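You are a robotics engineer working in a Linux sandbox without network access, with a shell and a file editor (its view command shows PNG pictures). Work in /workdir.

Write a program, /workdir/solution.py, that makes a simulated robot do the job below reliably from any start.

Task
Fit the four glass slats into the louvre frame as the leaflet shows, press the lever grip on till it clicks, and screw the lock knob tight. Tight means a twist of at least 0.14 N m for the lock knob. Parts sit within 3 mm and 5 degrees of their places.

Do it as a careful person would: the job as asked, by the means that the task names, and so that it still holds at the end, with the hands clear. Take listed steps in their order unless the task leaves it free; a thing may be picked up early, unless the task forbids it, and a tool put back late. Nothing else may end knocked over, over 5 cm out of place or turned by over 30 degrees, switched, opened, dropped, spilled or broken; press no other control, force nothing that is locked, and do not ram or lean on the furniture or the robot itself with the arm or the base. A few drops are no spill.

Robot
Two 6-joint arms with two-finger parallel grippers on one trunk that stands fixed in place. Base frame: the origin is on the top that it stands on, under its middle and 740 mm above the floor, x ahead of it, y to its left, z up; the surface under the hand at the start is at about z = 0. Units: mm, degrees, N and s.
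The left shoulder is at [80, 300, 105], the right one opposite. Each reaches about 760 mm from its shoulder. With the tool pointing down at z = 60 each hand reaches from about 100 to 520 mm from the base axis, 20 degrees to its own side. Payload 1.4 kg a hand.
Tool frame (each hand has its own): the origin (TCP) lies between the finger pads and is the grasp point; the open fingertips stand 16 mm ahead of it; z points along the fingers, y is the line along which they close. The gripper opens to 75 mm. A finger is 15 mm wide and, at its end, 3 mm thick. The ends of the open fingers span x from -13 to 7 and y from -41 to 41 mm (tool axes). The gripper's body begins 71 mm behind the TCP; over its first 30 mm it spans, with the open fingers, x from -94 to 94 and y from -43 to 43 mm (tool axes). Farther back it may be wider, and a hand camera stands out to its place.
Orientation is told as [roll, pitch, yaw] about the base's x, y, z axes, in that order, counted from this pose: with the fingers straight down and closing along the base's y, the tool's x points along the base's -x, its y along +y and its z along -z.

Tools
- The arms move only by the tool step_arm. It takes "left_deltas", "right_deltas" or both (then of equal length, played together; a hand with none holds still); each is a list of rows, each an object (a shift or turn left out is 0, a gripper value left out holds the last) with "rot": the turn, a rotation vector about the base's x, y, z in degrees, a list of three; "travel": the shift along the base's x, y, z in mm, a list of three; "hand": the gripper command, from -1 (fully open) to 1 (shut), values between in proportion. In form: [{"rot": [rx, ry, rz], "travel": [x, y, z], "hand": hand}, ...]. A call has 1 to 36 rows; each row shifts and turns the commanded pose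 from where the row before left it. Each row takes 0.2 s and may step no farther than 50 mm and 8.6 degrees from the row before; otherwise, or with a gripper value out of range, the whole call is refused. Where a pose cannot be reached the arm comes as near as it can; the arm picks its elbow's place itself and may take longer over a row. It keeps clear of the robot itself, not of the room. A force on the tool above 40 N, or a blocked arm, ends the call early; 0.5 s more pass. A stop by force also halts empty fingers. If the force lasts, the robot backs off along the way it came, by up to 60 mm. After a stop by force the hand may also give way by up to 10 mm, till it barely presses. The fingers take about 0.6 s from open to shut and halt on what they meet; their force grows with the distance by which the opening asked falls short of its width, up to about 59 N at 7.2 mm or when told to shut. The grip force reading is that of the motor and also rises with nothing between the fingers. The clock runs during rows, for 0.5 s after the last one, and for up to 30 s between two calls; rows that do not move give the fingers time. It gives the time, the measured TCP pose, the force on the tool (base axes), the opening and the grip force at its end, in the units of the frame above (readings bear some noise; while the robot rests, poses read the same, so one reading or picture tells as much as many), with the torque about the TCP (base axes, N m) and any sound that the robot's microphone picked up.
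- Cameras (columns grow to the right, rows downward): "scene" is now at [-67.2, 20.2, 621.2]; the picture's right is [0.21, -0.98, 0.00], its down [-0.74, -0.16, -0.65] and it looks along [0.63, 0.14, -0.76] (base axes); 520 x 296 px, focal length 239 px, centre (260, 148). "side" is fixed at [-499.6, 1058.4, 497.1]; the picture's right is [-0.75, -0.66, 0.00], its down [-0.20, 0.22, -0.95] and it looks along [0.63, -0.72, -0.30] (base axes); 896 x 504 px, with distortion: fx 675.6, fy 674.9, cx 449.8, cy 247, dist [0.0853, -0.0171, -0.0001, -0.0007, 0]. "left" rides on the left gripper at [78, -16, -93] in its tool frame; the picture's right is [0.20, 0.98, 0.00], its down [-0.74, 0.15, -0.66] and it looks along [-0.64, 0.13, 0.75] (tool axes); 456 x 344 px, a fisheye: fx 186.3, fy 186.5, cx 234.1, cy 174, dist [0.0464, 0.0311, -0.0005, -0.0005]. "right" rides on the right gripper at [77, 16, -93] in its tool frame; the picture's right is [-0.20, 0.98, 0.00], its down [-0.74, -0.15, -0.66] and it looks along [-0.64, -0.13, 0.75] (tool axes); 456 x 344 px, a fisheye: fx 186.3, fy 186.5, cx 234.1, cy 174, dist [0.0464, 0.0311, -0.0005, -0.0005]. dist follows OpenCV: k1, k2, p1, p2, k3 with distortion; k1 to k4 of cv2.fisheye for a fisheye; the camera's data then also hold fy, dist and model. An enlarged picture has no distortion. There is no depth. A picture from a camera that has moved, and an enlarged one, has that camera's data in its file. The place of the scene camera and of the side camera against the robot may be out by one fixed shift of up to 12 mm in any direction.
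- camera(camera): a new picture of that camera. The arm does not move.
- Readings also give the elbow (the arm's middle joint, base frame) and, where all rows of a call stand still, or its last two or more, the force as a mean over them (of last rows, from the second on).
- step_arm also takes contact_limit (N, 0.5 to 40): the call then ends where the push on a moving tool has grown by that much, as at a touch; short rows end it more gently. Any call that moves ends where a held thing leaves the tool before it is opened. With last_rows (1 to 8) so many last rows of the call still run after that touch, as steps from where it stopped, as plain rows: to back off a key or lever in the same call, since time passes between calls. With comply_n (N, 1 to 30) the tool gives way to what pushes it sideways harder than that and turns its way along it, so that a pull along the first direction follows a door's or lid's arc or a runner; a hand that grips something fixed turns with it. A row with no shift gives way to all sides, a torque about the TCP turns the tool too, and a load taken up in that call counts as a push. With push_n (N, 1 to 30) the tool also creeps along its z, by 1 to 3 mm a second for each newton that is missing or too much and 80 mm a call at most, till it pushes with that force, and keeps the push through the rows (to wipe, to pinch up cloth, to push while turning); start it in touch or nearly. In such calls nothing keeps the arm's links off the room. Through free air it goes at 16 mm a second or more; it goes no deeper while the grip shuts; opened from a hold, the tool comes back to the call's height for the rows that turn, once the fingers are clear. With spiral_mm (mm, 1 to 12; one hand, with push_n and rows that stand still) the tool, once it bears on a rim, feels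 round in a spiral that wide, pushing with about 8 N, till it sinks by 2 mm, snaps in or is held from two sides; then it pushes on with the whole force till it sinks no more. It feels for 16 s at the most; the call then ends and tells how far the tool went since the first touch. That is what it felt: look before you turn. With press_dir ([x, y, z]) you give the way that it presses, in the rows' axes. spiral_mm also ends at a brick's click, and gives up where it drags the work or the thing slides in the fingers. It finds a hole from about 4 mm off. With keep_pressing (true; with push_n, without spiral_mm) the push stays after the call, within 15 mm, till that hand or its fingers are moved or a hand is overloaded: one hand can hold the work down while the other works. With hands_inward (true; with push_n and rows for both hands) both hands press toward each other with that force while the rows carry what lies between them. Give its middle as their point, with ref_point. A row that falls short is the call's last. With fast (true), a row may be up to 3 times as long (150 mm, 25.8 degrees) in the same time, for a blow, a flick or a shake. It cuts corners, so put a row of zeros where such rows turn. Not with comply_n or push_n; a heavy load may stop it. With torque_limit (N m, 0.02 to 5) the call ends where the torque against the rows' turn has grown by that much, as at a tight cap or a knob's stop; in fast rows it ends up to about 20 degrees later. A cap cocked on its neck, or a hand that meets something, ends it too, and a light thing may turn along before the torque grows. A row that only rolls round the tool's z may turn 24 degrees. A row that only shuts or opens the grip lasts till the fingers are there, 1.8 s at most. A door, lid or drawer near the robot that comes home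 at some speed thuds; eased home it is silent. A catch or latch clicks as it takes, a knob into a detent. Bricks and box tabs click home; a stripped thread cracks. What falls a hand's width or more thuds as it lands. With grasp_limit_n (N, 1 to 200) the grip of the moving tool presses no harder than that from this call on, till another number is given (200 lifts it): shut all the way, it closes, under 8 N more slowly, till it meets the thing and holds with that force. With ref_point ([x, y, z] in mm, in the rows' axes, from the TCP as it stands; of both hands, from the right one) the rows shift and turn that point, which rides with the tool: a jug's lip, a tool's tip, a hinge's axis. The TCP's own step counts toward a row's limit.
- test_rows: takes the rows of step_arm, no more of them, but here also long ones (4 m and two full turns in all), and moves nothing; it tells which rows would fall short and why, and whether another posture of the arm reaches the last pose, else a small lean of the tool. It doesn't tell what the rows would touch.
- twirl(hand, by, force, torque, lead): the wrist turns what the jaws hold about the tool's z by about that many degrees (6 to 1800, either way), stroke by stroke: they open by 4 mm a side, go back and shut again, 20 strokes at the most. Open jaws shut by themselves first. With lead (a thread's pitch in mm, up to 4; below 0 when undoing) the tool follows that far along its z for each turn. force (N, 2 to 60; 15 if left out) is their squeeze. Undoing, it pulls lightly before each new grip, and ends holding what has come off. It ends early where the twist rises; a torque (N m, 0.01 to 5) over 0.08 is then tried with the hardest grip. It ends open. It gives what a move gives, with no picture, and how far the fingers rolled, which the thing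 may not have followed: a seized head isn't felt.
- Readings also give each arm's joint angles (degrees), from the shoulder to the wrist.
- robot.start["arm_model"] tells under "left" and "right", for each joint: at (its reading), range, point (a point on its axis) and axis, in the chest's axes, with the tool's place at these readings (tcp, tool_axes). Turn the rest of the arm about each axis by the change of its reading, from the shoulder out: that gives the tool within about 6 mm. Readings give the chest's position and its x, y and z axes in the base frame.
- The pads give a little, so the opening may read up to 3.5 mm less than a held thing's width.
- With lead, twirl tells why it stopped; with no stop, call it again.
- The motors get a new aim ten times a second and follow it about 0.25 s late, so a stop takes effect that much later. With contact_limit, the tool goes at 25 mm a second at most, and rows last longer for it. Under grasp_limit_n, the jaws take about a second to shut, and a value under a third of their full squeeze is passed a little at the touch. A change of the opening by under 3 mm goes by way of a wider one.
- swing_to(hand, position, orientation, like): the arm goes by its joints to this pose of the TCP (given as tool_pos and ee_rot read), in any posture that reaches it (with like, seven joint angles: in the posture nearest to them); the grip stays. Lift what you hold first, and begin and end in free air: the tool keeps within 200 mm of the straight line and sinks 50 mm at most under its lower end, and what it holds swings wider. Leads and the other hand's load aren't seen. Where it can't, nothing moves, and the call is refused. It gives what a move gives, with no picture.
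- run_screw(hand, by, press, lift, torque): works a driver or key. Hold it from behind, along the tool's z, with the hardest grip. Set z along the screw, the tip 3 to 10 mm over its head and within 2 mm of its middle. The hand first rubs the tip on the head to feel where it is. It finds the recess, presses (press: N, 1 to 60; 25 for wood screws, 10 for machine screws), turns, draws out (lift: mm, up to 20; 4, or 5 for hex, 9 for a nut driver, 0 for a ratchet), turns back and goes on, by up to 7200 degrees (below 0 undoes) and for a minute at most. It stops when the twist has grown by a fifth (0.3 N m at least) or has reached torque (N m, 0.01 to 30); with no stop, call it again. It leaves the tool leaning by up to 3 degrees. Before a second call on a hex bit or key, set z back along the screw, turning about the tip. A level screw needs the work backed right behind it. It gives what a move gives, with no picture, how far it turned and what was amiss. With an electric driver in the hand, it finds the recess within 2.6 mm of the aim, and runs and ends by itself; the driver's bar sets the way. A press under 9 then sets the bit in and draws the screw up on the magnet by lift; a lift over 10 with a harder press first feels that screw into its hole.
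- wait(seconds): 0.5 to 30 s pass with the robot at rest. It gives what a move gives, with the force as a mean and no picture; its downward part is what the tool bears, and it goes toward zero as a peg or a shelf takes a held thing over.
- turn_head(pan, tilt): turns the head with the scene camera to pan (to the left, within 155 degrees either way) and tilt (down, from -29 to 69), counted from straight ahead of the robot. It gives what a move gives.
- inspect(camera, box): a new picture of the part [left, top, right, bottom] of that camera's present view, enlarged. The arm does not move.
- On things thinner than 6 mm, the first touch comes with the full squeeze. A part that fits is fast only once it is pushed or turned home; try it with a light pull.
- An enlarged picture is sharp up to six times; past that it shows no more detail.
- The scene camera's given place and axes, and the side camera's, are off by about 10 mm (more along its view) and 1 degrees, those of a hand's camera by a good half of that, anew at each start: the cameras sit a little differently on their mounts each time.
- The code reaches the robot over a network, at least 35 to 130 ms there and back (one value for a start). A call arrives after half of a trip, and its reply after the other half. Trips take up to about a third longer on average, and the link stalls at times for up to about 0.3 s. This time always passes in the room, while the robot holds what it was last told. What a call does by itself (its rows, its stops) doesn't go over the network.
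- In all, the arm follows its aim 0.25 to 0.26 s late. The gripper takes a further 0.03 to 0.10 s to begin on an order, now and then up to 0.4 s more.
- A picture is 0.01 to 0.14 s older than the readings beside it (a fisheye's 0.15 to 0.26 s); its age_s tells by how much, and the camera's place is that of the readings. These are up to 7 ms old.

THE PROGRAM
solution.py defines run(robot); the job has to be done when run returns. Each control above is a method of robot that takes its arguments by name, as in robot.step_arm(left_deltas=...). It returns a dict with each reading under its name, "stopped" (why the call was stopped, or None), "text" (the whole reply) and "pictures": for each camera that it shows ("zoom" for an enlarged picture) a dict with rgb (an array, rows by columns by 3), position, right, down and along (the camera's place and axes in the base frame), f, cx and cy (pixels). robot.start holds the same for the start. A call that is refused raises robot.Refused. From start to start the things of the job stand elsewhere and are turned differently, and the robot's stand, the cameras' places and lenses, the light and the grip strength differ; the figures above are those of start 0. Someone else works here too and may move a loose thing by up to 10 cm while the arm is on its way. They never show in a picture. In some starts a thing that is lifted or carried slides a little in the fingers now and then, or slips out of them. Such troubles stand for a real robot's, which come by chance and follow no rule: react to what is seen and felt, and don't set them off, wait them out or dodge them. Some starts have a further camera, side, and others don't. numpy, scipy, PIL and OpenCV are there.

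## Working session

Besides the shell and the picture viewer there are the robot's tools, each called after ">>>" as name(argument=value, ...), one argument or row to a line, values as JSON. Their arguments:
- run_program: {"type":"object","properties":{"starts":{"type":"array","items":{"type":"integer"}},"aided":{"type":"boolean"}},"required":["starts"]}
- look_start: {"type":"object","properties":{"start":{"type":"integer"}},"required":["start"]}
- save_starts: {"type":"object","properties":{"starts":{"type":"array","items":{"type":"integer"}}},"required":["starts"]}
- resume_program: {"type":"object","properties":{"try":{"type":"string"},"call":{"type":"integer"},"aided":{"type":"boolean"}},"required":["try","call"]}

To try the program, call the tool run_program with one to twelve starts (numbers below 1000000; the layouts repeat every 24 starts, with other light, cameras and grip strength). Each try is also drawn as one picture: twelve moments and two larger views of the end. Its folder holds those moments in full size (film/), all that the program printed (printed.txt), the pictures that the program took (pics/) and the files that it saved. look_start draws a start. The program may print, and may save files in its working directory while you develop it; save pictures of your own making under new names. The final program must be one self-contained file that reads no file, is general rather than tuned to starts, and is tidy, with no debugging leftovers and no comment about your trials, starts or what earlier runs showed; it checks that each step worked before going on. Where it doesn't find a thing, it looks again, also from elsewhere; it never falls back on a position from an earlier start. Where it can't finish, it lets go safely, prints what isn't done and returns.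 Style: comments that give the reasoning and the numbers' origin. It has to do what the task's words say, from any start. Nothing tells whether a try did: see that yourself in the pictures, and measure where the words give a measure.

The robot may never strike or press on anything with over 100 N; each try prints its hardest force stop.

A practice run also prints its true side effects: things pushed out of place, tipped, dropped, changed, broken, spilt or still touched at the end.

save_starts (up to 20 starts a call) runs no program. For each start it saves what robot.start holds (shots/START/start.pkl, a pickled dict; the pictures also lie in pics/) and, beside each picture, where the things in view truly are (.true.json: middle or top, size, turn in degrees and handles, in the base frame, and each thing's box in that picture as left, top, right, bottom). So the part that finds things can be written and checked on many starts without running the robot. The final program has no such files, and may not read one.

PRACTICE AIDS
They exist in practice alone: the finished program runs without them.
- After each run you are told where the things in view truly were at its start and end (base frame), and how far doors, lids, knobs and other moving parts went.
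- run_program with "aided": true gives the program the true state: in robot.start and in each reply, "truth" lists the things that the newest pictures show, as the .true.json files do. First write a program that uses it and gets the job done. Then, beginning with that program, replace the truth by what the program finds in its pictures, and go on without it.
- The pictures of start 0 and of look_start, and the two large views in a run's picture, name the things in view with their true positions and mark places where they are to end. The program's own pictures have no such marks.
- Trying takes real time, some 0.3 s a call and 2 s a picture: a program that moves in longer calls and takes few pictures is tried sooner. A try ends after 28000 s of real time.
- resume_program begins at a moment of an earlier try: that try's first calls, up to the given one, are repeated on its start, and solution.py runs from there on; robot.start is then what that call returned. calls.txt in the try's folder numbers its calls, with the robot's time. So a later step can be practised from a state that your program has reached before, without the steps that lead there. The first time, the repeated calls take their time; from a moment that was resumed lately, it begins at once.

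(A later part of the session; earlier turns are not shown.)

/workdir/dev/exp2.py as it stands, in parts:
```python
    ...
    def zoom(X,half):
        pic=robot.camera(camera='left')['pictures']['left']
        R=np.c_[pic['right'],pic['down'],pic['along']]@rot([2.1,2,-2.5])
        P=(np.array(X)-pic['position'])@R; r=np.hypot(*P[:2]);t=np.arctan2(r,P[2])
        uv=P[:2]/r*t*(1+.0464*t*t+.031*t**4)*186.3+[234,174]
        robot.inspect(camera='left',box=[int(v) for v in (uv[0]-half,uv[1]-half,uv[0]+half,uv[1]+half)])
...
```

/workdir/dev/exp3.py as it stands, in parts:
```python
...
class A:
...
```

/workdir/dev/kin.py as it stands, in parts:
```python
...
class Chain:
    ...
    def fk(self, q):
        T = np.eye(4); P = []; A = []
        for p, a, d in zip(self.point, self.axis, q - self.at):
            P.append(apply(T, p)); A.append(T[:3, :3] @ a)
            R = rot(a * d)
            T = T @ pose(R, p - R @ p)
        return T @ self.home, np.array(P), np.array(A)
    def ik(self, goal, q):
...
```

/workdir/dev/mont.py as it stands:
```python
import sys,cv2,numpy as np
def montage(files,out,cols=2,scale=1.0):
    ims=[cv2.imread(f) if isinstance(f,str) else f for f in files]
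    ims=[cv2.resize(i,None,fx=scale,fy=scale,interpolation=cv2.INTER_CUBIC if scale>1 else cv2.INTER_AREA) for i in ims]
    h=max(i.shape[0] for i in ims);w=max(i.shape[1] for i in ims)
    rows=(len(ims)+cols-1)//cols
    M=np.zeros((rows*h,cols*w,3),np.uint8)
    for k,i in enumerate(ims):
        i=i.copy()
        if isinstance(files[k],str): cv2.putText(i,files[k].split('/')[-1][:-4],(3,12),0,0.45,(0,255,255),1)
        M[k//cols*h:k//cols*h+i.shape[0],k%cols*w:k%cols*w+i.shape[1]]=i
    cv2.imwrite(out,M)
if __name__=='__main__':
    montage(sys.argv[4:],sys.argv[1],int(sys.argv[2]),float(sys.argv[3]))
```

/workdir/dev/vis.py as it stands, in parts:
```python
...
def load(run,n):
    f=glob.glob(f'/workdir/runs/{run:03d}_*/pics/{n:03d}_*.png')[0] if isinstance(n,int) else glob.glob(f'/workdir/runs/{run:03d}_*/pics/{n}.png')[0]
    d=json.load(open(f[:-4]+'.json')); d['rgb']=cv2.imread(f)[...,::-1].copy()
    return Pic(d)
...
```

```bash
cd /workdir; mkdir -p src; cat > src/10_geometry.py <<'E'
"""Assemble the louvre vent: four glass slats, the lever grip and the lock knob.

The arms' readings are some millimetres and degrees off, so every fine move is
steered by the hand camera. Each thing is modelled as a few convex solids whose
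outlines are fitted to the edges in a picture. The frame's outline tells where
the camera is, the fingers' where the tool is, and a part's how it lies or is
held. Units: mm, degrees, N.

Unless said otherwise, poses are in "frame axes": the origin lies on the table
under the middle of the louvre frame, x runs along the slats away from the lever,
y to the left of that and z up.
"""
import itertools

import cv2
import numpy as np
from scipy.ndimage import gaussian_filter1d
from scipy.optimize import least_squares
from scipy.spatial import ConvexHull
from scipy.spatial.transform import Rotation


class Trouble(Exception):
    """A step did not work out; the text says what was seen or felt."""


# ---------------------------------------------------------------- geometry

X, Y, Z = np.eye(3)
DOWN = np.diag([-1.0, 1.0, -1.0])  # the tool's axes at roll = pitch = yaw = 0
norm = np.linalg.norm


def unit(v):
    return v / (norm(v, axis=-1, keepdims=True) + 1e-12)


def rot(vector):
    return Rotation.from_rotvec(np.array(vector, float), degrees=True).as_matrix()


def rotvec(R):
    return Rotation.from_matrix(R).as_rotvec(degrees=True)


def angle(a, b):
    return np.degrees(np.arccos(np.clip(unit(a) @ unit(b), -1, 1)))


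def pose(R=np.eye(3), p=(0, 0, 0)):
    T = np.eye(4)
    T[:3, :3], T[:3, 3] = R, p
    return T


def shift(p):
    return pose(p=p)


def turn(vector, about=np.zeros(3)):
    R = rot(vector)
    return pose(R, about - R @ about)


def inv(T):
    return pose(T[:3, :3].T, -T[:3, :3].T @ T[:3, 3])


def apply(T, points):
    return np.asarray(points, float) @ T[:3, :3].T + T[:3, 3]


def nudge(T, step):
    """T shifted by step[:3] and turned by step[3:], in its own axes."""
    return T @ pose(rot(step[3:]), step[:3])


def step_between(A, B):
    D = inv(A) @ B
    return np.r_[D[:3, 3], rotvec(D[:3, :3])]


def least_turn(a, b):
    """The rotation vector that takes direction a to direction b."""
    return unit(np.cross(a, b)) * angle(a, b)


def line(A, B, mm=25.0, degrees=6.0):
    """Poses from A (left out) to B that start and end gently, in steps no longer than given."""
    travel, spin = B[:3, 3] - A[:3, 3], rotvec(B[:3, :3] @ A[:3, :3].T)
    count = int(np.pi / 2 * max(norm(travel) / mm, norm(spin) / degrees)) + 1
    parts = (1 - np.cos(np.pi * np.arange(1, count + 1) / count)) / 2
    return [pose(rot(spin * t) @ A[:3, :3], A[:3, 3] + travel * t) for t in parts]


def tool_pose(p, lean=0.0, yaw=0.0):
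    """The tool at p, its fingers leaning from straight down toward the heading yaw."""
    return pose(rot(Z * yaw) @ rot(-Y * lean) @ DOWN, p)


def spread(mm, degrees):
    """Standard deviations of the six steps of nudge()."""
    return np.r_[np.broadcast_to(mm, 3), np.broadcast_to(degrees, 3)].astype(float)


class Solid:
    """A convex body: its face planes, and its edges with the two faces that meet at each."""

    def __init__(self, material, planes, edges, faces):
        self.material, self.planes, self.edges, self.faces = material, planes, edges, faces

    def moved(self, T):
        return Solid(self.material, self.planes @ inv(T), apply(T, self.edges), self.faces)

    def distance(self, points):
        """How far the points lie outside; less than the truth beside edges."""
        return (points @ self.planes[:, :3].T + self.planes[:, 3]).max(-1)

    def silhouette(self, eye):
        facing = self.planes @ np.r_[eye, 1] > 0
        return self.edges[facing[self.faces[:, 0]] != facing[self.faces[:, 1]]]

    def hit(self, eye, rays):
        """How far each ray goes till it enters; infinite where it misses."""
        slope = self.planes[:, :3] @ rays.T + 1e-12
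        reach = -(self.planes @ np.r_[eye, 1])[:, None] / slope
        enter = np.where(slope < 0, reach, -np.inf).max(0)
        leave = np.where(slope > 0, reach, np.inf).min(0)
        return np.where((enter < leave) & (enter > 0), enter, np.inf)


def convex(material, corners):
    hull = ConvexHull(corners)
    planes, face = np.unique(hull.equations.round(6) + 0.0, axis=0, return_inverse=True)
    edges, faces = [], []
    for a, others in enumerate(hull.neighbors):
        for k, b in enumerate(others):
            if face[a] < face[b]:
                edges.append(hull.points[np.delete(hull.simplices[a], k)])
                faces.append((face[a], face[b]))
    return Solid(material, planes, np.array(edges), np.array(faces))


def block(material, xs, ys, zs):
    return convex(material, list(itertools.product(xs, ys, zs)))


def lathe(material, profile, at=(0, 0), sides=32):
    """A round body about a vertical axis, from (radius, z) pairs."""
    ring = np.arange(sides) * 2 * np.pi / sides
    return convex(material, [(at[0] + r * np.cos(a), at[1] + r * np.sin(a), z)
                             for r, z in profile for a in ring])


def moved(solids, T):
    return [solid.moved(T) for solid in solids]


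def first_hit(solids, eye, rays):
    """For each ray the index of the solid that it meets first (-1: none), and how far off."""
    reach = np.array([solid.hit(eye, rays) for solid in solids])
    nearest = reach.min(0)
    return np.where(np.isfinite(nearest), reach.argmin(0), -1), nearest


E
cat > src/20_shapes.py <<'E'
# ---------------------------------------------------------------- shapes
# The kit's dimensions, measured by triangulation in enlarged pictures (to about 0.3 mm).

BOARD_TOP = 12.0
BOARD_X, BOARD_Y = (-150, 190), (-410, 310)
SLOTS = (133.5, 44.5, -44.5, -133.5)  # y of the channel pairs, in the leaflet's order
RACK = (-250.0, -293.0, -336.0, -379.0)  # y of the grooves in which the slats wait
CHANNEL_TOP, CHANNEL_FLOOR = 105.5, 21.0
SLAT_HALF = np.array([95.0, 2.5, 50.0])
PIN_FOOT, PIN_LENGTH = np.array([-101.1, 0.0, 100.0]), 24.0
STUD_FOOT, STUD_LENGTH = np.array([-113.2, -89.0, 85.0]), 12.0


def both_sides(low, high):
    return (low, high), (-high, -low)


def frame_solids():
    solids = [block("board", BOARD_X, BOARD_Y, (0, BOARD_TOP))]
    solids += [block("red", xs, (-195.7, 195.7), (12, 81)) for xs in both_sides(104.3, 121.8)]
    solids += [block("red", (-104.3, 104.3), ys, (12, 81)) for ys in both_sides(180.8, 195.7)]
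    solids += [block("metal", xs, (-180.8, 180.8), (42, 79.5)) for xs in both_sides(100, 104.3)]
    solids += [block("metal", xs, (y - 6.1, y + 6.1), (17.5, CHANNEL_TOP))
               for xs in both_sides(83, 100.5) for y in SLOTS]
    solids += [lathe("metal", [(9, 96), (9, 100)], PIN_FOOT, 24),
               lathe("metal", [(4, 100), (4, 122), (2.9, 124)], PIN_FOOT, 16),
               lathe("metal", [(9, 82), (9, 85)], STUD_FOOT, 24),
               lathe("metal", [(3, 85), (3, 96), (2, 97)], STUD_FOOT, 16)]
    return solids


def board_fittings():
    """Corner blocks, rack and lever stem: they hide edges, but have too little contrast to be fitted."""
    solids = [block("vague", (-106, 106), (y - 11, y + 11), (12, 34)) for y in RACK]
    solids += [block("vague", xs, ys, (12, 25))
               for xs in both_sides(95, 136) for ys in both_sides(168, 210)]
    solids += [block("vague", (-106, -96), (-8, 8), (40, 96))]
    return solids


FRAME, FITTINGS = frame_solids(), board_fittings()
TABLE = block("table", (-260, 230), (-470, 520), (-10, 0))
SLAT = [block("glass", *np.c_[-SLAT_HALF, SLAT_HALF])]

# Grip and knob have their origin in the mouth of their hole, and z toward their top.
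GRIP = [lathe("black", [(10, 0), (10, 36), (7, 40)])]
KNOB = [lathe("brass", [(7, 0), (7, 6)]), lathe("brass", [(13.6, 6), (13.6, 18)])]

# A finger in sections from its tip back, fitted to its outline at several openings:
# z, rear x, front x, then y (from the pad outward) of the inner face, the outer face at
# the rear and the outer face at the front.
FINGER = np.array([[16, -9, 3, 0, 2, 2],
                   [-5, -22, 8, 0, 4, 6],
                   [-45, -50, 14, 2.5, 8, 24],
                   [-62, -60, 14, 2.5, 20, 24]], float)


def finger_solids(side, sections=FINGER):
    rings = [[(rear, side * inner, z), (front, side * inner, z),
              (rear, side * out_rear, z), (front, side * out_front, z)]
             for z, rear, front, inner, out_rear, out_front in sections]
    return [convex("finger", a + b) for a, b in zip(rings, rings[1:])]


FINGERS = {side: finger_solids(side) for side in (-1, 1)}
PALM = block("finger", (-94, 14), (-46, 46), (-101, -62))


def fingers(width):
    return [s.moved(shift(Y * side * width / 2)) for side in (-1, 1) for s in FINGERS[side]]


E
cat > src/30_vision.py <<'E'
# ---------------------------------------------------------------- fitting outlines to pictures

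def tint(rgb):
    """Red against green, green against purple, and (at a low weight) brightness.

    They are logarithms, so that their step across an edge is the same in any light.
    """
    r, g, b = np.moveaxis(np.log(np.asarray(rgb, np.float32) + 10), -1, 0)
    return np.stack([r - g, r + b - 2 * g, 0.4 * g], -1)


# Typical colours in the pictures. What isn't listed mirrors its surroundings or is unknown.
TINTS = {name: tint(rgb) for name, rgb in {
    "red": (110, 48, 32), "board": (195, 155, 92), "table": (165, 110, 66),
    "glass": (100, 160, 115), "black": (52, 51, 50), "finger": (62, 55, 48)}.items()}
NEUTRAL = tint((170, 145, 110))


class View:
    """One picture with its lens. `at` is the camera's pose in the axes that a fit works in."""

    def __init__(self, picture):
        self.rgb = np.asarray(picture["rgb"], np.float32)
        self.size = np.array(self.rgb.shape[1::-1])
        self.f = np.array([picture["f"], picture.get("fy", picture["f"])])
        self.centre = np.array([picture["cx"], picture["cy"]]) - 0.5  # as an array index
        self.fisheye = np.r_[1, picture["dist"]] if picture.get("model") == "fisheye" else None
        axes = np.c_[picture["right"], picture["down"], picture["along"]]
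        self.told = pose(Rotation.from_matrix(axes).as_matrix(), picture["position"])
        self.at = np.eye(4)

    def bend(self, theta):
        return theta * np.polyval(self.fisheye[::-1], theta * theta)

    def project(self, points):
        """Pixels of points that are given in the camera's axes."""
        if self.fisheye is None:
            return points[..., :2] / np.maximum(points[..., 2:], 1e-3) * self.f + self.centre
        theta = np.arctan2(norm(points[..., :2], axis=-1), points[..., 2])
        return unit(points[..., :2]) * self.bend(theta)[..., None] * self.f + self.centre

    def rays(self, pixels):
        flat = (pixels - self.centre) / self.f
        radius = norm(flat, axis=-1, keepdims=True)
        if self.fisheye is None:
            theta = np.arctan(radius)
        else:
            table = np.linspace(0, 1.6, 400)
            theta = np.interp(radius, self.bend(table), table)
        return np.concatenate([unit(flat) * np.sin(theta), np.cos(theta)], -1)

    def shows(self, pixels, border=2):
        inside = ((pixels >= border) & (pixels <= self.size - 1 - border)).all(-1)
        if self.fisheye is not None:  # its round picture ends 65 degrees off the axis
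            rim = self.bend(np.radians(64.5)) * self.f[0]
            inside &= norm(pixels - self.centre, axis=-1) < rim - border
        return inside

    def profiles(self, pixels, normals, offsets):
        """Colours along each normal, as a mean of three neighbouring lines."""
        grid = pixels[:, None] + offsets[:, None] * normals[:, None]
        beside = (normals[:, ::-1] * [1, -1])[:, None]
        lines = [cv2.remap(self.rgb, (grid + k * beside).astype(np.float32), None, cv2.INTER_CUBIC,
                           borderMode=cv2.BORDER_REPLICATE) for k in (-1, 0, 1)]
        return np.clip(np.mean(lines, 0), 0, 255), self.shows(grid)


class Outline:
    """Points on the visible outline of a body at pose T, with the colour step to expect at each."""

    def __init__(self, view, body, T, others, spacing):
        self.view = view
        to_camera = inv(view.at) @ T
        eye = inv(to_camera)[:3, 3]
        points, along, owner = [], [], []
        for index, solid in enumerate(body):
            for a, b in solid.silhouette(eye):
                sweep = np.radians(angle(a - eye, b - eye))
                count = int(sweep * view.f[0] / spacing + 0.7)
                part = (np.arange(count) + 0.5) / max(count, 1)  # even steps in the picture
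                near, far = np.sin(part * sweep) * norm(a - eye), np.sin((1 - part) * sweep) * norm(b - eye)
                points += list(a + (near / (near + far))[:, None] * (b - a))
                along += [unit(b - a)] * count
                owner += [index] * count
        points, along = np.reshape(points, (-1, 3)), np.reshape(along, (-1, 3))
        pixels = view.project(apply(to_camera, points))
        keep = view.shows(pixels, 3)
        points, along, pixels, owner = points[keep], along[keep], pixels[keep], np.array(owner, int)[keep]
        normals = unit(view.project(apply(to_camera, points + 0.1 * along)) - pixels)[:, ::-1] * [1, -1]

        # What lies just to either side tells whether a point is hidden, and what it stands against.
        solids = body + moved(others, inv(T))
        names = np.array([solid.material for solid in solids] + ["room"])
        ahead, behind = (first_hit(solids, eye, view.rays(pixels + k * normals) @ to_camera[:3, :3])[0]
                         for k in (0.7, -0.7))
        normals[ahead == owner] *= -1
        inner, outer = names[owner], names[np.where(ahead == owner, behind, ahead)]
        keep = ((ahead == owner) != (behind == owner)) & (inner != outer) & (outer != "vague")
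        keep &= first_hit(solids, eye, unit(points - eye))[1] > norm(points - eye, axis=1) - 1
        keep &= ~((inner == "black") & (outer == "finger"))
        self.points, self.pixels, self.normals = points[keep], pixels[keep], normals[keep]
        self.steps = np.reshape([self.colour_step(a, b) for a, b in zip(inner[keep], outer[keep])], (-1, 3))

        # How many pixels each point goes along its normal for each step of nudge().
        self.slopes = np.stack([((view.project(apply(nudge(to_camera, step), self.points)) - self.pixels)
                                 * self.normals).sum(1) / 0.01 for step in 0.01 * np.eye(6)], 1)

    @staticmethod
    def colour_step(inner, outer):
        """The direction of the step in tint from outer to inner; zero where any step will do."""
        if "brass" in (inner, outer) or {inner, outer} <= {"metal", "board", "table", "room"} and inner == "metal":
            return np.zeros(3)
        return unit(TINTS.get(inner, NEUTRAL) - TINTS.get(outer, NEUTRAL))

    def likeness(self, inner, outer):
        """0 to 1: how much a pair of colours looks like the edge that is expected."""
        step = tint(inner) - tint(outer)
        size = np.where(self.steps.any(1)[:, None], (step * self.steps[:, None]).sum(-1), 0.6 * norm(step, axis=-1))
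        return np.tanh(np.maximum(size - 0.03, 0) / 0.25)  # 0.03 is the pictures' grain

    def likeness_along(self, reach):
        colours, shown = self.view.profiles(self.pixels, self.normals, np.arange(-reach - 1.0, reach + 2))
        return np.where(shown[:, 1:-1], self.likeness(colours[:, :-2], colours[:, 2:]), 0.1)

    def nearest_edges(self, reach):
        """Each point's offset to the sharpest fitting edge close by, and its likeness."""
        offsets = np.arange(-reach - 2, reach + 2.1, 0.5)
        colours, _ = self.view.profiles(self.pixels, self.normals, offsets)
        slope = norm(colours[:, 4:-2] - colours[:, 2:-4], axis=-1)
        before, here, after = slope[:, :-2], slope[:, 1:-1], slope[:, 2:]
        likeness = self.likeness(colours[:, 1:-7], colours[:, 7:-1]) * ((here >= before) & (here > after))
        places = offsets[4:-4] + 0.25 * (before - after) / np.minimum(before - 2 * here + after, -1e-3)
        best = (likeness * np.sqrt(here) * np.exp(-0.5 * (offsets[4:-4] / reach) ** 2)).argmax(1)
        rows = np.arange(len(best))
        return np.clip(places[rows, best], -reach - 1, reach + 1), likeness[rows, best]


class Fit:
    """The pose T of a body at which its outline lies on the edges in the views.

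    guess and sigma (see spread) are what is known beforehand; others are solids that may
    hide it or lie behind it. support is the share of the outline that found its edge,
    and doubt the standard deviation that remains in each step of nudge().
    """

    def __init__(self, views, body, guess, sigma, others=(), spacing=4):
        self.views, self.body, self.guess, self.sigma = views, body, guess, sigma
        self.others, self.spacing = list(others), spacing
        self.T, self.support, self.count, self.doubt = guess, 0.0, 0, sigma
        for scale in (1.0, 0.3):
            self.search(sigma * scale)
        for reach in (3, 2, 2):
            self.polish(reach)

    def outlines(self, spacing):
        found = [Outline(view, self.body, self.T, self.others, spacing) for view in self.views]
        return [outline for outline in found if len(outline.points) > 3]

    def search(self, sigma):
        """Try many poses at once, in ever narrower clouds round the best ones."""
        outlines = self.outlines(1.5 * self.spacing)
        if not outlines:
            return
        slopes = np.vstack([o.slopes for o in outlines]).astype(np.float32)
        reach = int(np.clip(3.5 * np.percentile(norm(slopes * sigma, axis=1), 80), 4, 90))
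        likeness = np.vstack([o.likeness_along(reach) for o in outlines])
        starts = np.arange(len(slopes)) * likeness.shape[1]
        so_far = step_between(self.guess, self.T)
        random = np.random.default_rng(0)
        middle, cover = np.zeros(6), np.diag(sigma ** 2)
        for _ in range(12):
            blur = 0.3 * np.sqrt(np.median(((slopes @ cover) * slopes).sum(1))) + 0.5
            soft = gaussian_filter1d(likeness, blur, axis=1, mode="nearest") * max(blur, 1.0)
            steps = random.multivariate_normal(middle, cover, 700)
            places = np.clip(steps.astype(np.float32) @ slopes.T + (reach + 0.5), 0, 2 * reach).astype(int)
            score = soft.ravel()[places + starts].mean(1) - 0.002 * (((steps + so_far) / self.sigma) ** 2).sum(1)
            best = steps[score.argsort()[-40:]]
            cover = 0.25 * cover + 0.75 * (best - middle).T @ (best - middle) / len(best)
            middle = best.mean(0)
        self.T = nudge(self.T, middle)

    def polish(self, reach):
        """Least squares on the nearest edges, with little weight on those that disagree."""
        outlines = self.outlines(self.spacing)
        if not outlines:
            return
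        slopes = np.vstack([o.slopes for o in outlines])
        offsets, likeness = np.hstack([o.nearest_edges(reach) for o in outlines])
        so_far, step = step_between(self.guess, self.T), np.zeros(6)
        for _ in range(8):
            # Neighbouring points err alike, so each counts as if it were a whole pixel out.
            weight = likeness / (1 + ((offsets - slopes @ step) / (0.3 * reach)) ** 2)
            knowledge = (slopes.T * weight) @ slopes + np.diag(self.sigma ** -2.0)
            step = np.linalg.solve(knowledge, (slopes.T * weight) @ offsets - so_far / self.sigma ** 2)
        self.T = nudge(self.T, step)
        agree = (abs(offsets - slopes @ step) < 1.2) & (likeness > 0.15)
        self.support, self.count = agree.mean(), agree.sum()
        self.doubt = np.sqrt(np.diag(np.linalg.inv(knowledge)))


E
cat > dev/lib.py <<'E'
import glob,json,pickle,sys,time,os
os.environ.setdefault('OMP_NUM_THREADS','1');os.environ.setdefault('OPENBLAS_NUM_THREADS','1')
for _f in sorted(glob.glob('/workdir/src/[1-8]*.py')): exec(compile(open(_f).read(),_f,'exec'))
from mont import montage
np.set_printoptions(precision=2,suppress=True,linewidth=220)
def loadpic(f):
    d=json.load(open(f[:-4]+'.json')); d['rgb']=cv2.imread(f)[...,::-1].copy(); return d
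def overlay(view,items,scale=2,text=''):
    im=cv2.resize(np.ascontiguousarray(view.rgb[...,::-1]).astype(np.uint8),None,fx=scale,fy=scale,interpolation=cv2.INTER_CUBIC)
    for body,T,others in items:
        o=Outline(view,body,T,list(others),4)
        if len(o.points)<1: continue
        off,lk=o.nearest_edges(2)
        for p,ok in zip(o.pixels,(abs(off)<1.2)&(lk>.15)):
            cv2.circle(im,tuple(np.round(((p+.5)*scale-.5)*16).astype(int)),14,(255,255,0) if ok else (255,0,255),-1,cv2.LINE_AA,4)
    cv2.putText(im,text,(3,14),0,0.5,(0,255,255),1)
    return im
def rpy(a): return Rotation.from_euler('xyz',a,degrees=True).as_matrix()@DOWN
E
cat > /tmp/t1.py <<'E'
import sys; sys.path.insert(0,'/workdir/dev')
from lib import *
out={}
for f in sorted(glob.glob('/workdir/runs/009*/log.pkl')):
    d=pickle.load(open(f,'rb'));F=shift(d['F']);ims=[];res=[];t=time.time()
    for h,q,T,q0,r,pic in d['obs']:
        v=View(pic);cam=inv(F)@v.told
        # body expressed in the guessed camera's axes so that turns are about the camera
        hand=moved(fingers(r[h+'_width'])+[PALM],inv(v.told)@T)
        fit=Fit([v],moved(FRAME+FITTINGS*0,inv(cam)),np.eye(4),spread(5,2.5),hand+moved([TABLE],inv(cam)))
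        cam2=cam@inv(fit.T)
        fit=Fit([v],moved(FRAME,inv(cam2)),np.eye(4),spread(3,1),hand+moved([TABLE]+FITTINGS+[SLAT[0].moved(shift([0,y,62])) for y in RACK],inv(cam2)))
        cam3=cam2@inv(fit.T);res.append((cam3,fit.support,fit.doubt))
        if 'start2/' in f or fit.support<.7: print(h,cam3[:3,3]-cam[:3,3],rotvec(cam3[:3,:3]@cam[:3,:3].T),'%.2f'%fit.support,fit.count,fit.doubt,'%.2f'%norm(fit.T[:3,3]))
        ims.append(overlay(v,[(fit.body,fit.T,fit.others)],1.3))
    out[f]=res;print(time.time()-t)
pickle.dump(out,open('/tmp/cams.pkl','wb'))
montage(ims[::4],'/tmp/a.png',3)
E
python3 /tmp/t1.py
```

```text
right [ -3.12 -11.7    4.05] [-1.09 -0.32 -5.22] 0.55 101 [1.6  1.9  0.67 0.29 0.21 0.16] 6.84
7.440405368804932
right [-1.93 15.69 -6.23] [-2.73 -1.15  3.17] 0.49 199 [0.63 1.12 0.66 0.18 0.12 0.11] 2.78
6.31404185295105
left [-11.64   7.8   -4.04] [-1.04  0.47  1.41] 0.88 404 [0.48 0.5  0.3  0.11 0.08 0.06] 0.16
left [-11.08  -2.45   1.11] [-0.7   0.71  1.6 ] 0.90 455 [0.35 0.42 0.21 0.1  0.07 0.05] 0.14
left [-12.22   4.66  -4.57] [-0.26  1.03  1.21] 0.90 435 [0.35 0.37 0.18 0.08 0.07 0.06] 0.08
left [-12.42  -0.63  -2.84] [-0.87  0.59  1.1 ] 0.90 489 [0.32 0.32 0.17 0.07 0.07 0.05] 0.07
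left [-11.91  -2.15  -0.23] [-0.7   0.88  1.46] 0.91 533 [0.39 0.41 0.22 0.08 0.07 0.05] 0.04
left [-10.46  -2.42  -0.25] [-0.15  1.32  1.6 ] 0.87 478 [0.34 0.43 0.23 0.09 0.07 0.07] 0.09
left [-13.03  -0.26  -2.97] [-0.33  1.19  1.01] 0.92 531 [0.36 0.42 0.21 0.08 0.06 0.06] 0.06
left [-13.07  -1.72  -2.86] [-1.25  0.2   1.16] 0.90 286 [0.69 1.03 0.92 0.22 0.14 0.08] 1.50
left [-13.01   2.77  -2.97] [-1.09  0.14  1.4 ] 0.90 448 [0.45 0.44 0.24 0.09 0.08 0.06] 0.12
left [-10.68   5.    -3.9 ] [-1.44 -0.02  1.47] 0.90 442 [0.34 0.46 0.22 0.09 0.06 0.07] 0.11
left [-13.02   4.97  -2.1 ] [-1.24  0.16  1.51] 0.85 420 [0.42 0.46 0.21 0.09 0.07 0.06] 0.17
left [-12.29   3.23  -1.02] [-1.17 -0.17  1.48] 0.85 398 [0.31 0.46 0.23 0.1  0.06 0.06] 0.09
left [-12.05  -1.34  -0.94] [-1.26  0.21  1.44] 0.91 448 [0.4  0.37 0.26 0.08 0.07 0.06] 0.10
left [-12.36  -0.33   1.67] [-1.09  0.16  1.53] 0.91 343 [0.51 0.76 0.34 0.16 0.09 0.07] 0.34
right [-14.04   1.09   2.74] [-0.26 -1.33 -4.15] 0.83 186 [1.18 1.49 0.55 0.21 0.15 0.17] 1.23
right [-13.24  11.43  -2.37] [ 1.3  -1.26 -3.94] 0.86 409 [0.44 0.55 0.28 0.09 0.08 0.08] 0.18
right [-13.7   12.7   -2.55] [ 0.45 -1.75 -3.85] 0.81 364 [0.47 0.55 0.42 0.1  0.09 0.09] 0.17
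right [-14.83   7.86  -1.41] [-0.33 -2.39 -3.85] 0.84 233 [0.76 1.04 0.35 0.16 0.12 0.1 ] 0.72
right [-8.82 12.99 -1.89] [ 1.16 -1.96 -3.94] 0.82 308 [0.38 0.54 0.33 0.1  0.09 0.08] 0.21
right [-13.27  12.18  -2.06] [ 0.31 -2.18 -3.91] 0.83 330 [0.54 0.72 0.45 0.12 0.09 0.08] 0.45
right [-13.28  11.52  -3.68] [ 0.59 -2.15 -4.04] 0.86 384 [0.47 0.6  0.41 0.1  0.09 0.09] 0.15
right [-13.89  -1.9   -0.29] [ 0.29 -0.72 -3.6 ] 0.66 205 [1.23 0.97 0.83 0.17 0.14 0.13] 12.33
6.743670701980591
```

View /tmp/a.png

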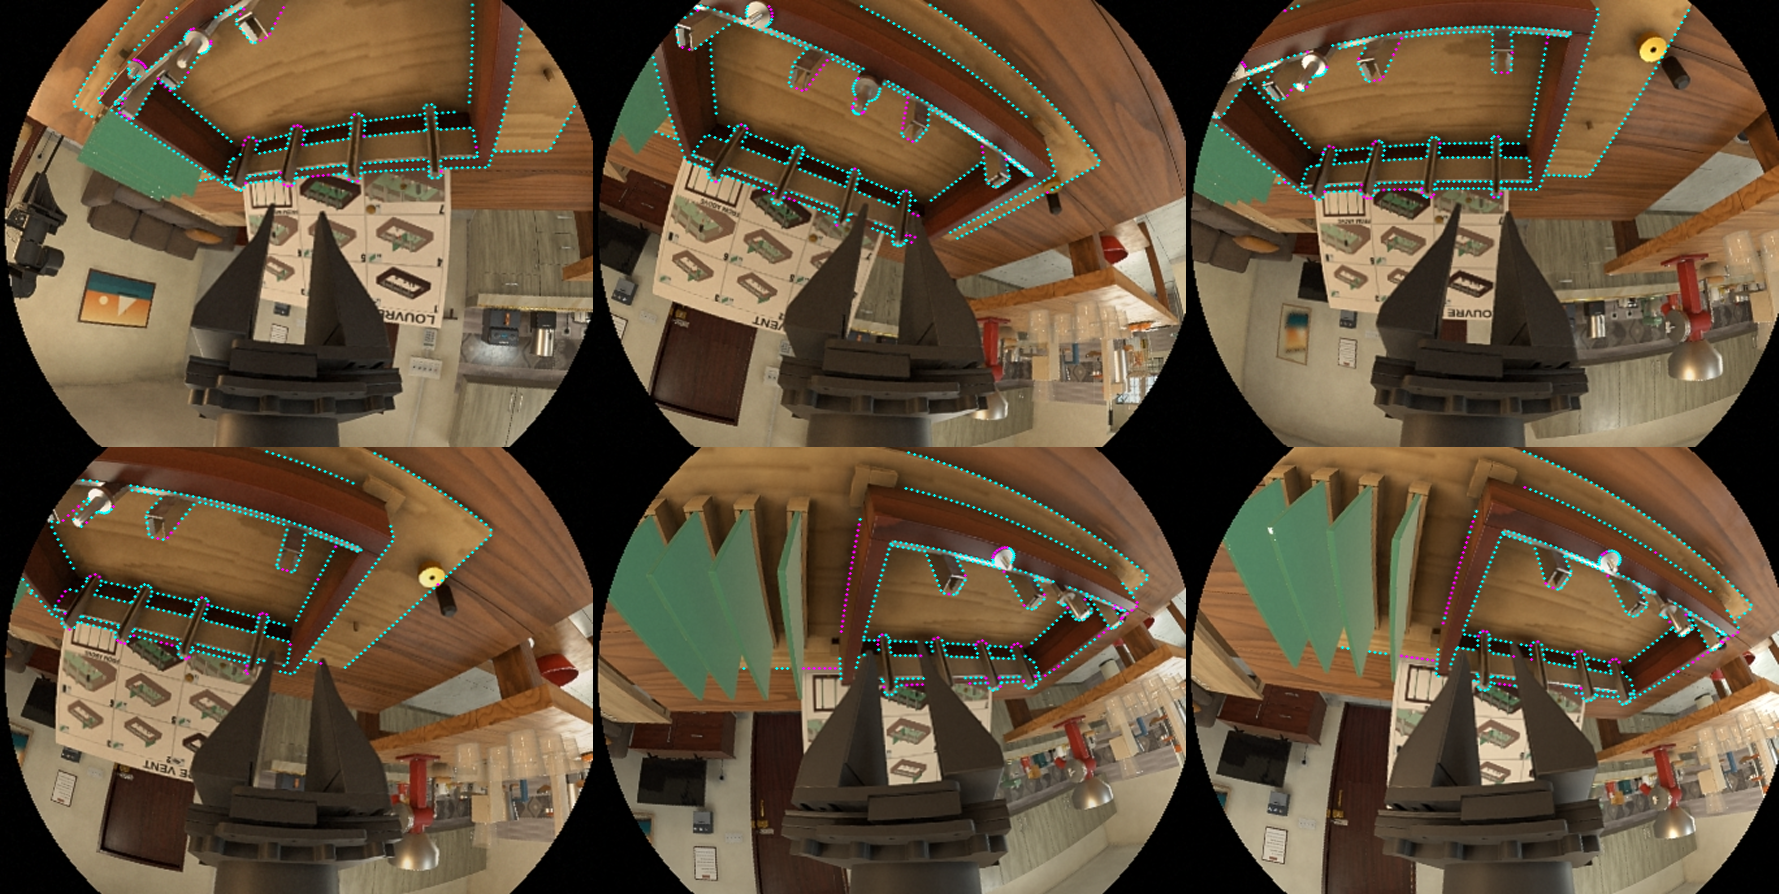

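```bash
cd /workdir; cat > /tmp/t2.py <<'E'
import sys; sys.path.insert(0,'/workdir/dev')
from lib import *
from kin import Chain
cams=pickle.load(open('/tmp/cams.pkl','rb'))
for f in cams:
  d=pickle.load(open(f,'rb'));F=shift(d['F'])
  for h in ('left',):
    c=Chain(d['start']['arm_model'][h],np.array(d['start']['chest position']))
    O=[]
    for (hh,q,T,q0,r,pic),(cam,sup,doubt) in zip(d['obs'],cams[f]):
        if hh!=h or sup<.75: continue
        q=c.ik(T,q);_,P,A=c.fk(q)
        com=apply(T,[-35,0,-115]);tau=np.cross(com-P,-Z).__mul__(A).sum(1)/100
        O.append((q,tau,np.sign(q-q0),F@cam,inv(T)@View(pic).told))
    print(f,'mount sd',np.std([o[4][:3,3] for o in O],0),np.mean([o[4][:3,3] for o in O],0));M=O[0][4]
    for name,use in(('off',[]),('off+sag',[0]),('sag+dir',[0,1]),('sag+sgn',[0,2]),('all',[0,1,2])):
        def res(x):
            out=[]
            for q,tau,dr,cam,_ in O:
                feats=[tau,dr,np.tanh(tau/.05)]
                e=x[:6]+sum(x[12+6*k:18+6*k]*feats[k] for k in use)
                out+=list(step_between(c.fk(q+e)[0]@nudge(M,x[6:12]),cam)/spread(.5,.1))
            return np.r_[out,x/np.r_[[2]*6,[4]*3,[.5]*3,[.5]*18]]
        r=least_squares(res,np.zeros(30));e=r.fun[:6*len(O)].reshape(-1,6)*spread(.5,.1)
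        print(' ',name,e.std(0),*( ['\n    off',r.x[:6],'mount',r.x[6:12],'\n    sag',r.x[12:18],'dir',r.x[18:24],'sgn',r.x[24:]] if name=='all' else []))
E
python3 /tmp/t2.py
cat > /tmp/t3.py <<'E'
import sys; sys.path.insert(0,'/workdir/dev')
from lib import *
sets=[]
for f in sorted(glob.glob('/workdir/runs/009*/log.pkl')):
    d=pickle.load(open(f,'rb'))
    for h in('left','right'):
        L=[x for x in d['fing'] if x[0]==h];sets.append((h,inv(L[0][2])@View(L[0][3]).told,[(w,View(p)) for w,(_,_,_,p) in zip((75,37.5,0),L)]))
Mn={h:M for h,M,_ in sets}
for r in sorted(glob.glob('/workdir/runs/008*')):
    z=sorted(glob.glob(r+'/pics/*zoom.png'))
    for h,zz in(('left',z[:3]),('right',z[3:6])): sets.append((h,Mn[h],[(w,View(loadpic(p))) for w,p in zip((75,37.5,0),zz)]))
z=sorted(glob.glob('/workdir/runs/007*/pics/*zoom.png'))
for h,zz in(('left',z[0:12:2]),('right',z[1:12:2])): sets.append((h,Mn[h],[(w,View(loadpic(zz[k]))) for w,k in zip((75,37.5,0),(0,2,5))]))
pickle.dump([(h,M,[(w,v.__dict__) for w,v in L]) for h,M,L in sets],open('/workdir/dev/fingersets.pkl','wb'))
ims=[]
for h,M,L in sets[-2:]:
    for w,v in L:
        v.at=M;ims.append(overlay(v,[(fingers(w),np.eye(4),[])],1.25))
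montage(ims,'/tmp/a.png',3)
E
python3 /tmp/t3.py
```

```text
/workdir/runs/009_start10/log.pkl mount sd [0.2  0.25 0.15] [ 77.46 -16.84 -93.01]
  off [0.61 0.36 0.59 0.12 0.13 0.08]
  off+sag [0.62 0.37 0.57 0.12 0.12 0.08]
  sag+dir [0.39 0.38 0.58 0.11 0.07 0.06]
  sag+sgn [0.62 0.37 0.58 0.12 0.12 0.08]
  all [0.39 0.38 0.58 0.11 0.07 0.06] 
    off [ 0.95 -0.2   0.16 -0.16  2.28 -1.28] mount [-2.52 -4.91 12.8  -0.33 -0.39 -0.14] 
    sag [ 0.   -0.    0.07  0.34  0.14 -0.  ] dir [-0.15  0.   -0.03 -0.02 -0.1  -0.07] sgn [-0.   -0.01  0.01 -0.01 -0.02 -0.02]
/workdir/runs/009_start14/log.pkl mount sd [0.17 0.18 0.19] [ 77.33 -15.74 -92.93]
  off [1.45 0.87 0.83 0.12 0.19 0.12]
  off+sag [1.43 0.76 0.8  0.11 0.19 0.12]
  sag+dir [1.19 0.68 0.8  0.1  0.15 0.12]
  sag+sgn [1.41 0.76 0.79 0.11 0.18 0.1 ]
  all [1.14 0.68 0.8  0.11 0.13 0.11] 
    off [-0.69  1.13 -2.38  2.26 -0.29 -1.12] mount [ 2.19  5.01  1.03 -1.16 -0.1  -0.11] 
    sag [ 0.   -0.03  0.76 -0.1  -0.04  0.01] dir [-0.21 -0.09 -0.06 -0.05 -0.07 -0.04] sgn [ 0.    0.07 -0.15  0.16  0.29  0.19]
/workdir/runs/009_start2/log.pkl mount sd [0.16 0.24 0.16] [ 77.2  -16.28 -92.89]
  off [0.6  0.65 0.54 0.08 0.12 0.13]
  off+sag [0.61 0.61 0.54 0.07 0.12 0.11]
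  sag+dir [0.37 0.58 0.36 0.06 0.07 0.1 ]
  sag+sgn [0.6  0.62 0.54 0.07 0.11 0.09]
  all [0.33 0.59 0.36 0.06 0.05 0.08] 
    off [-0.69 -0.16  0.23  0.02 -1.24  0.82] mount [  3.1   -3.28 -10.    -0.6    0.47   0.24] 
    sag [0.   0.03 0.23 0.01 0.03 0.02] dir [-0.17 -0.02  0.01 -0.04 -0.07 -0.04] sgn [ 0.   -0.01  0.01  0.    0.13  0.44]
```

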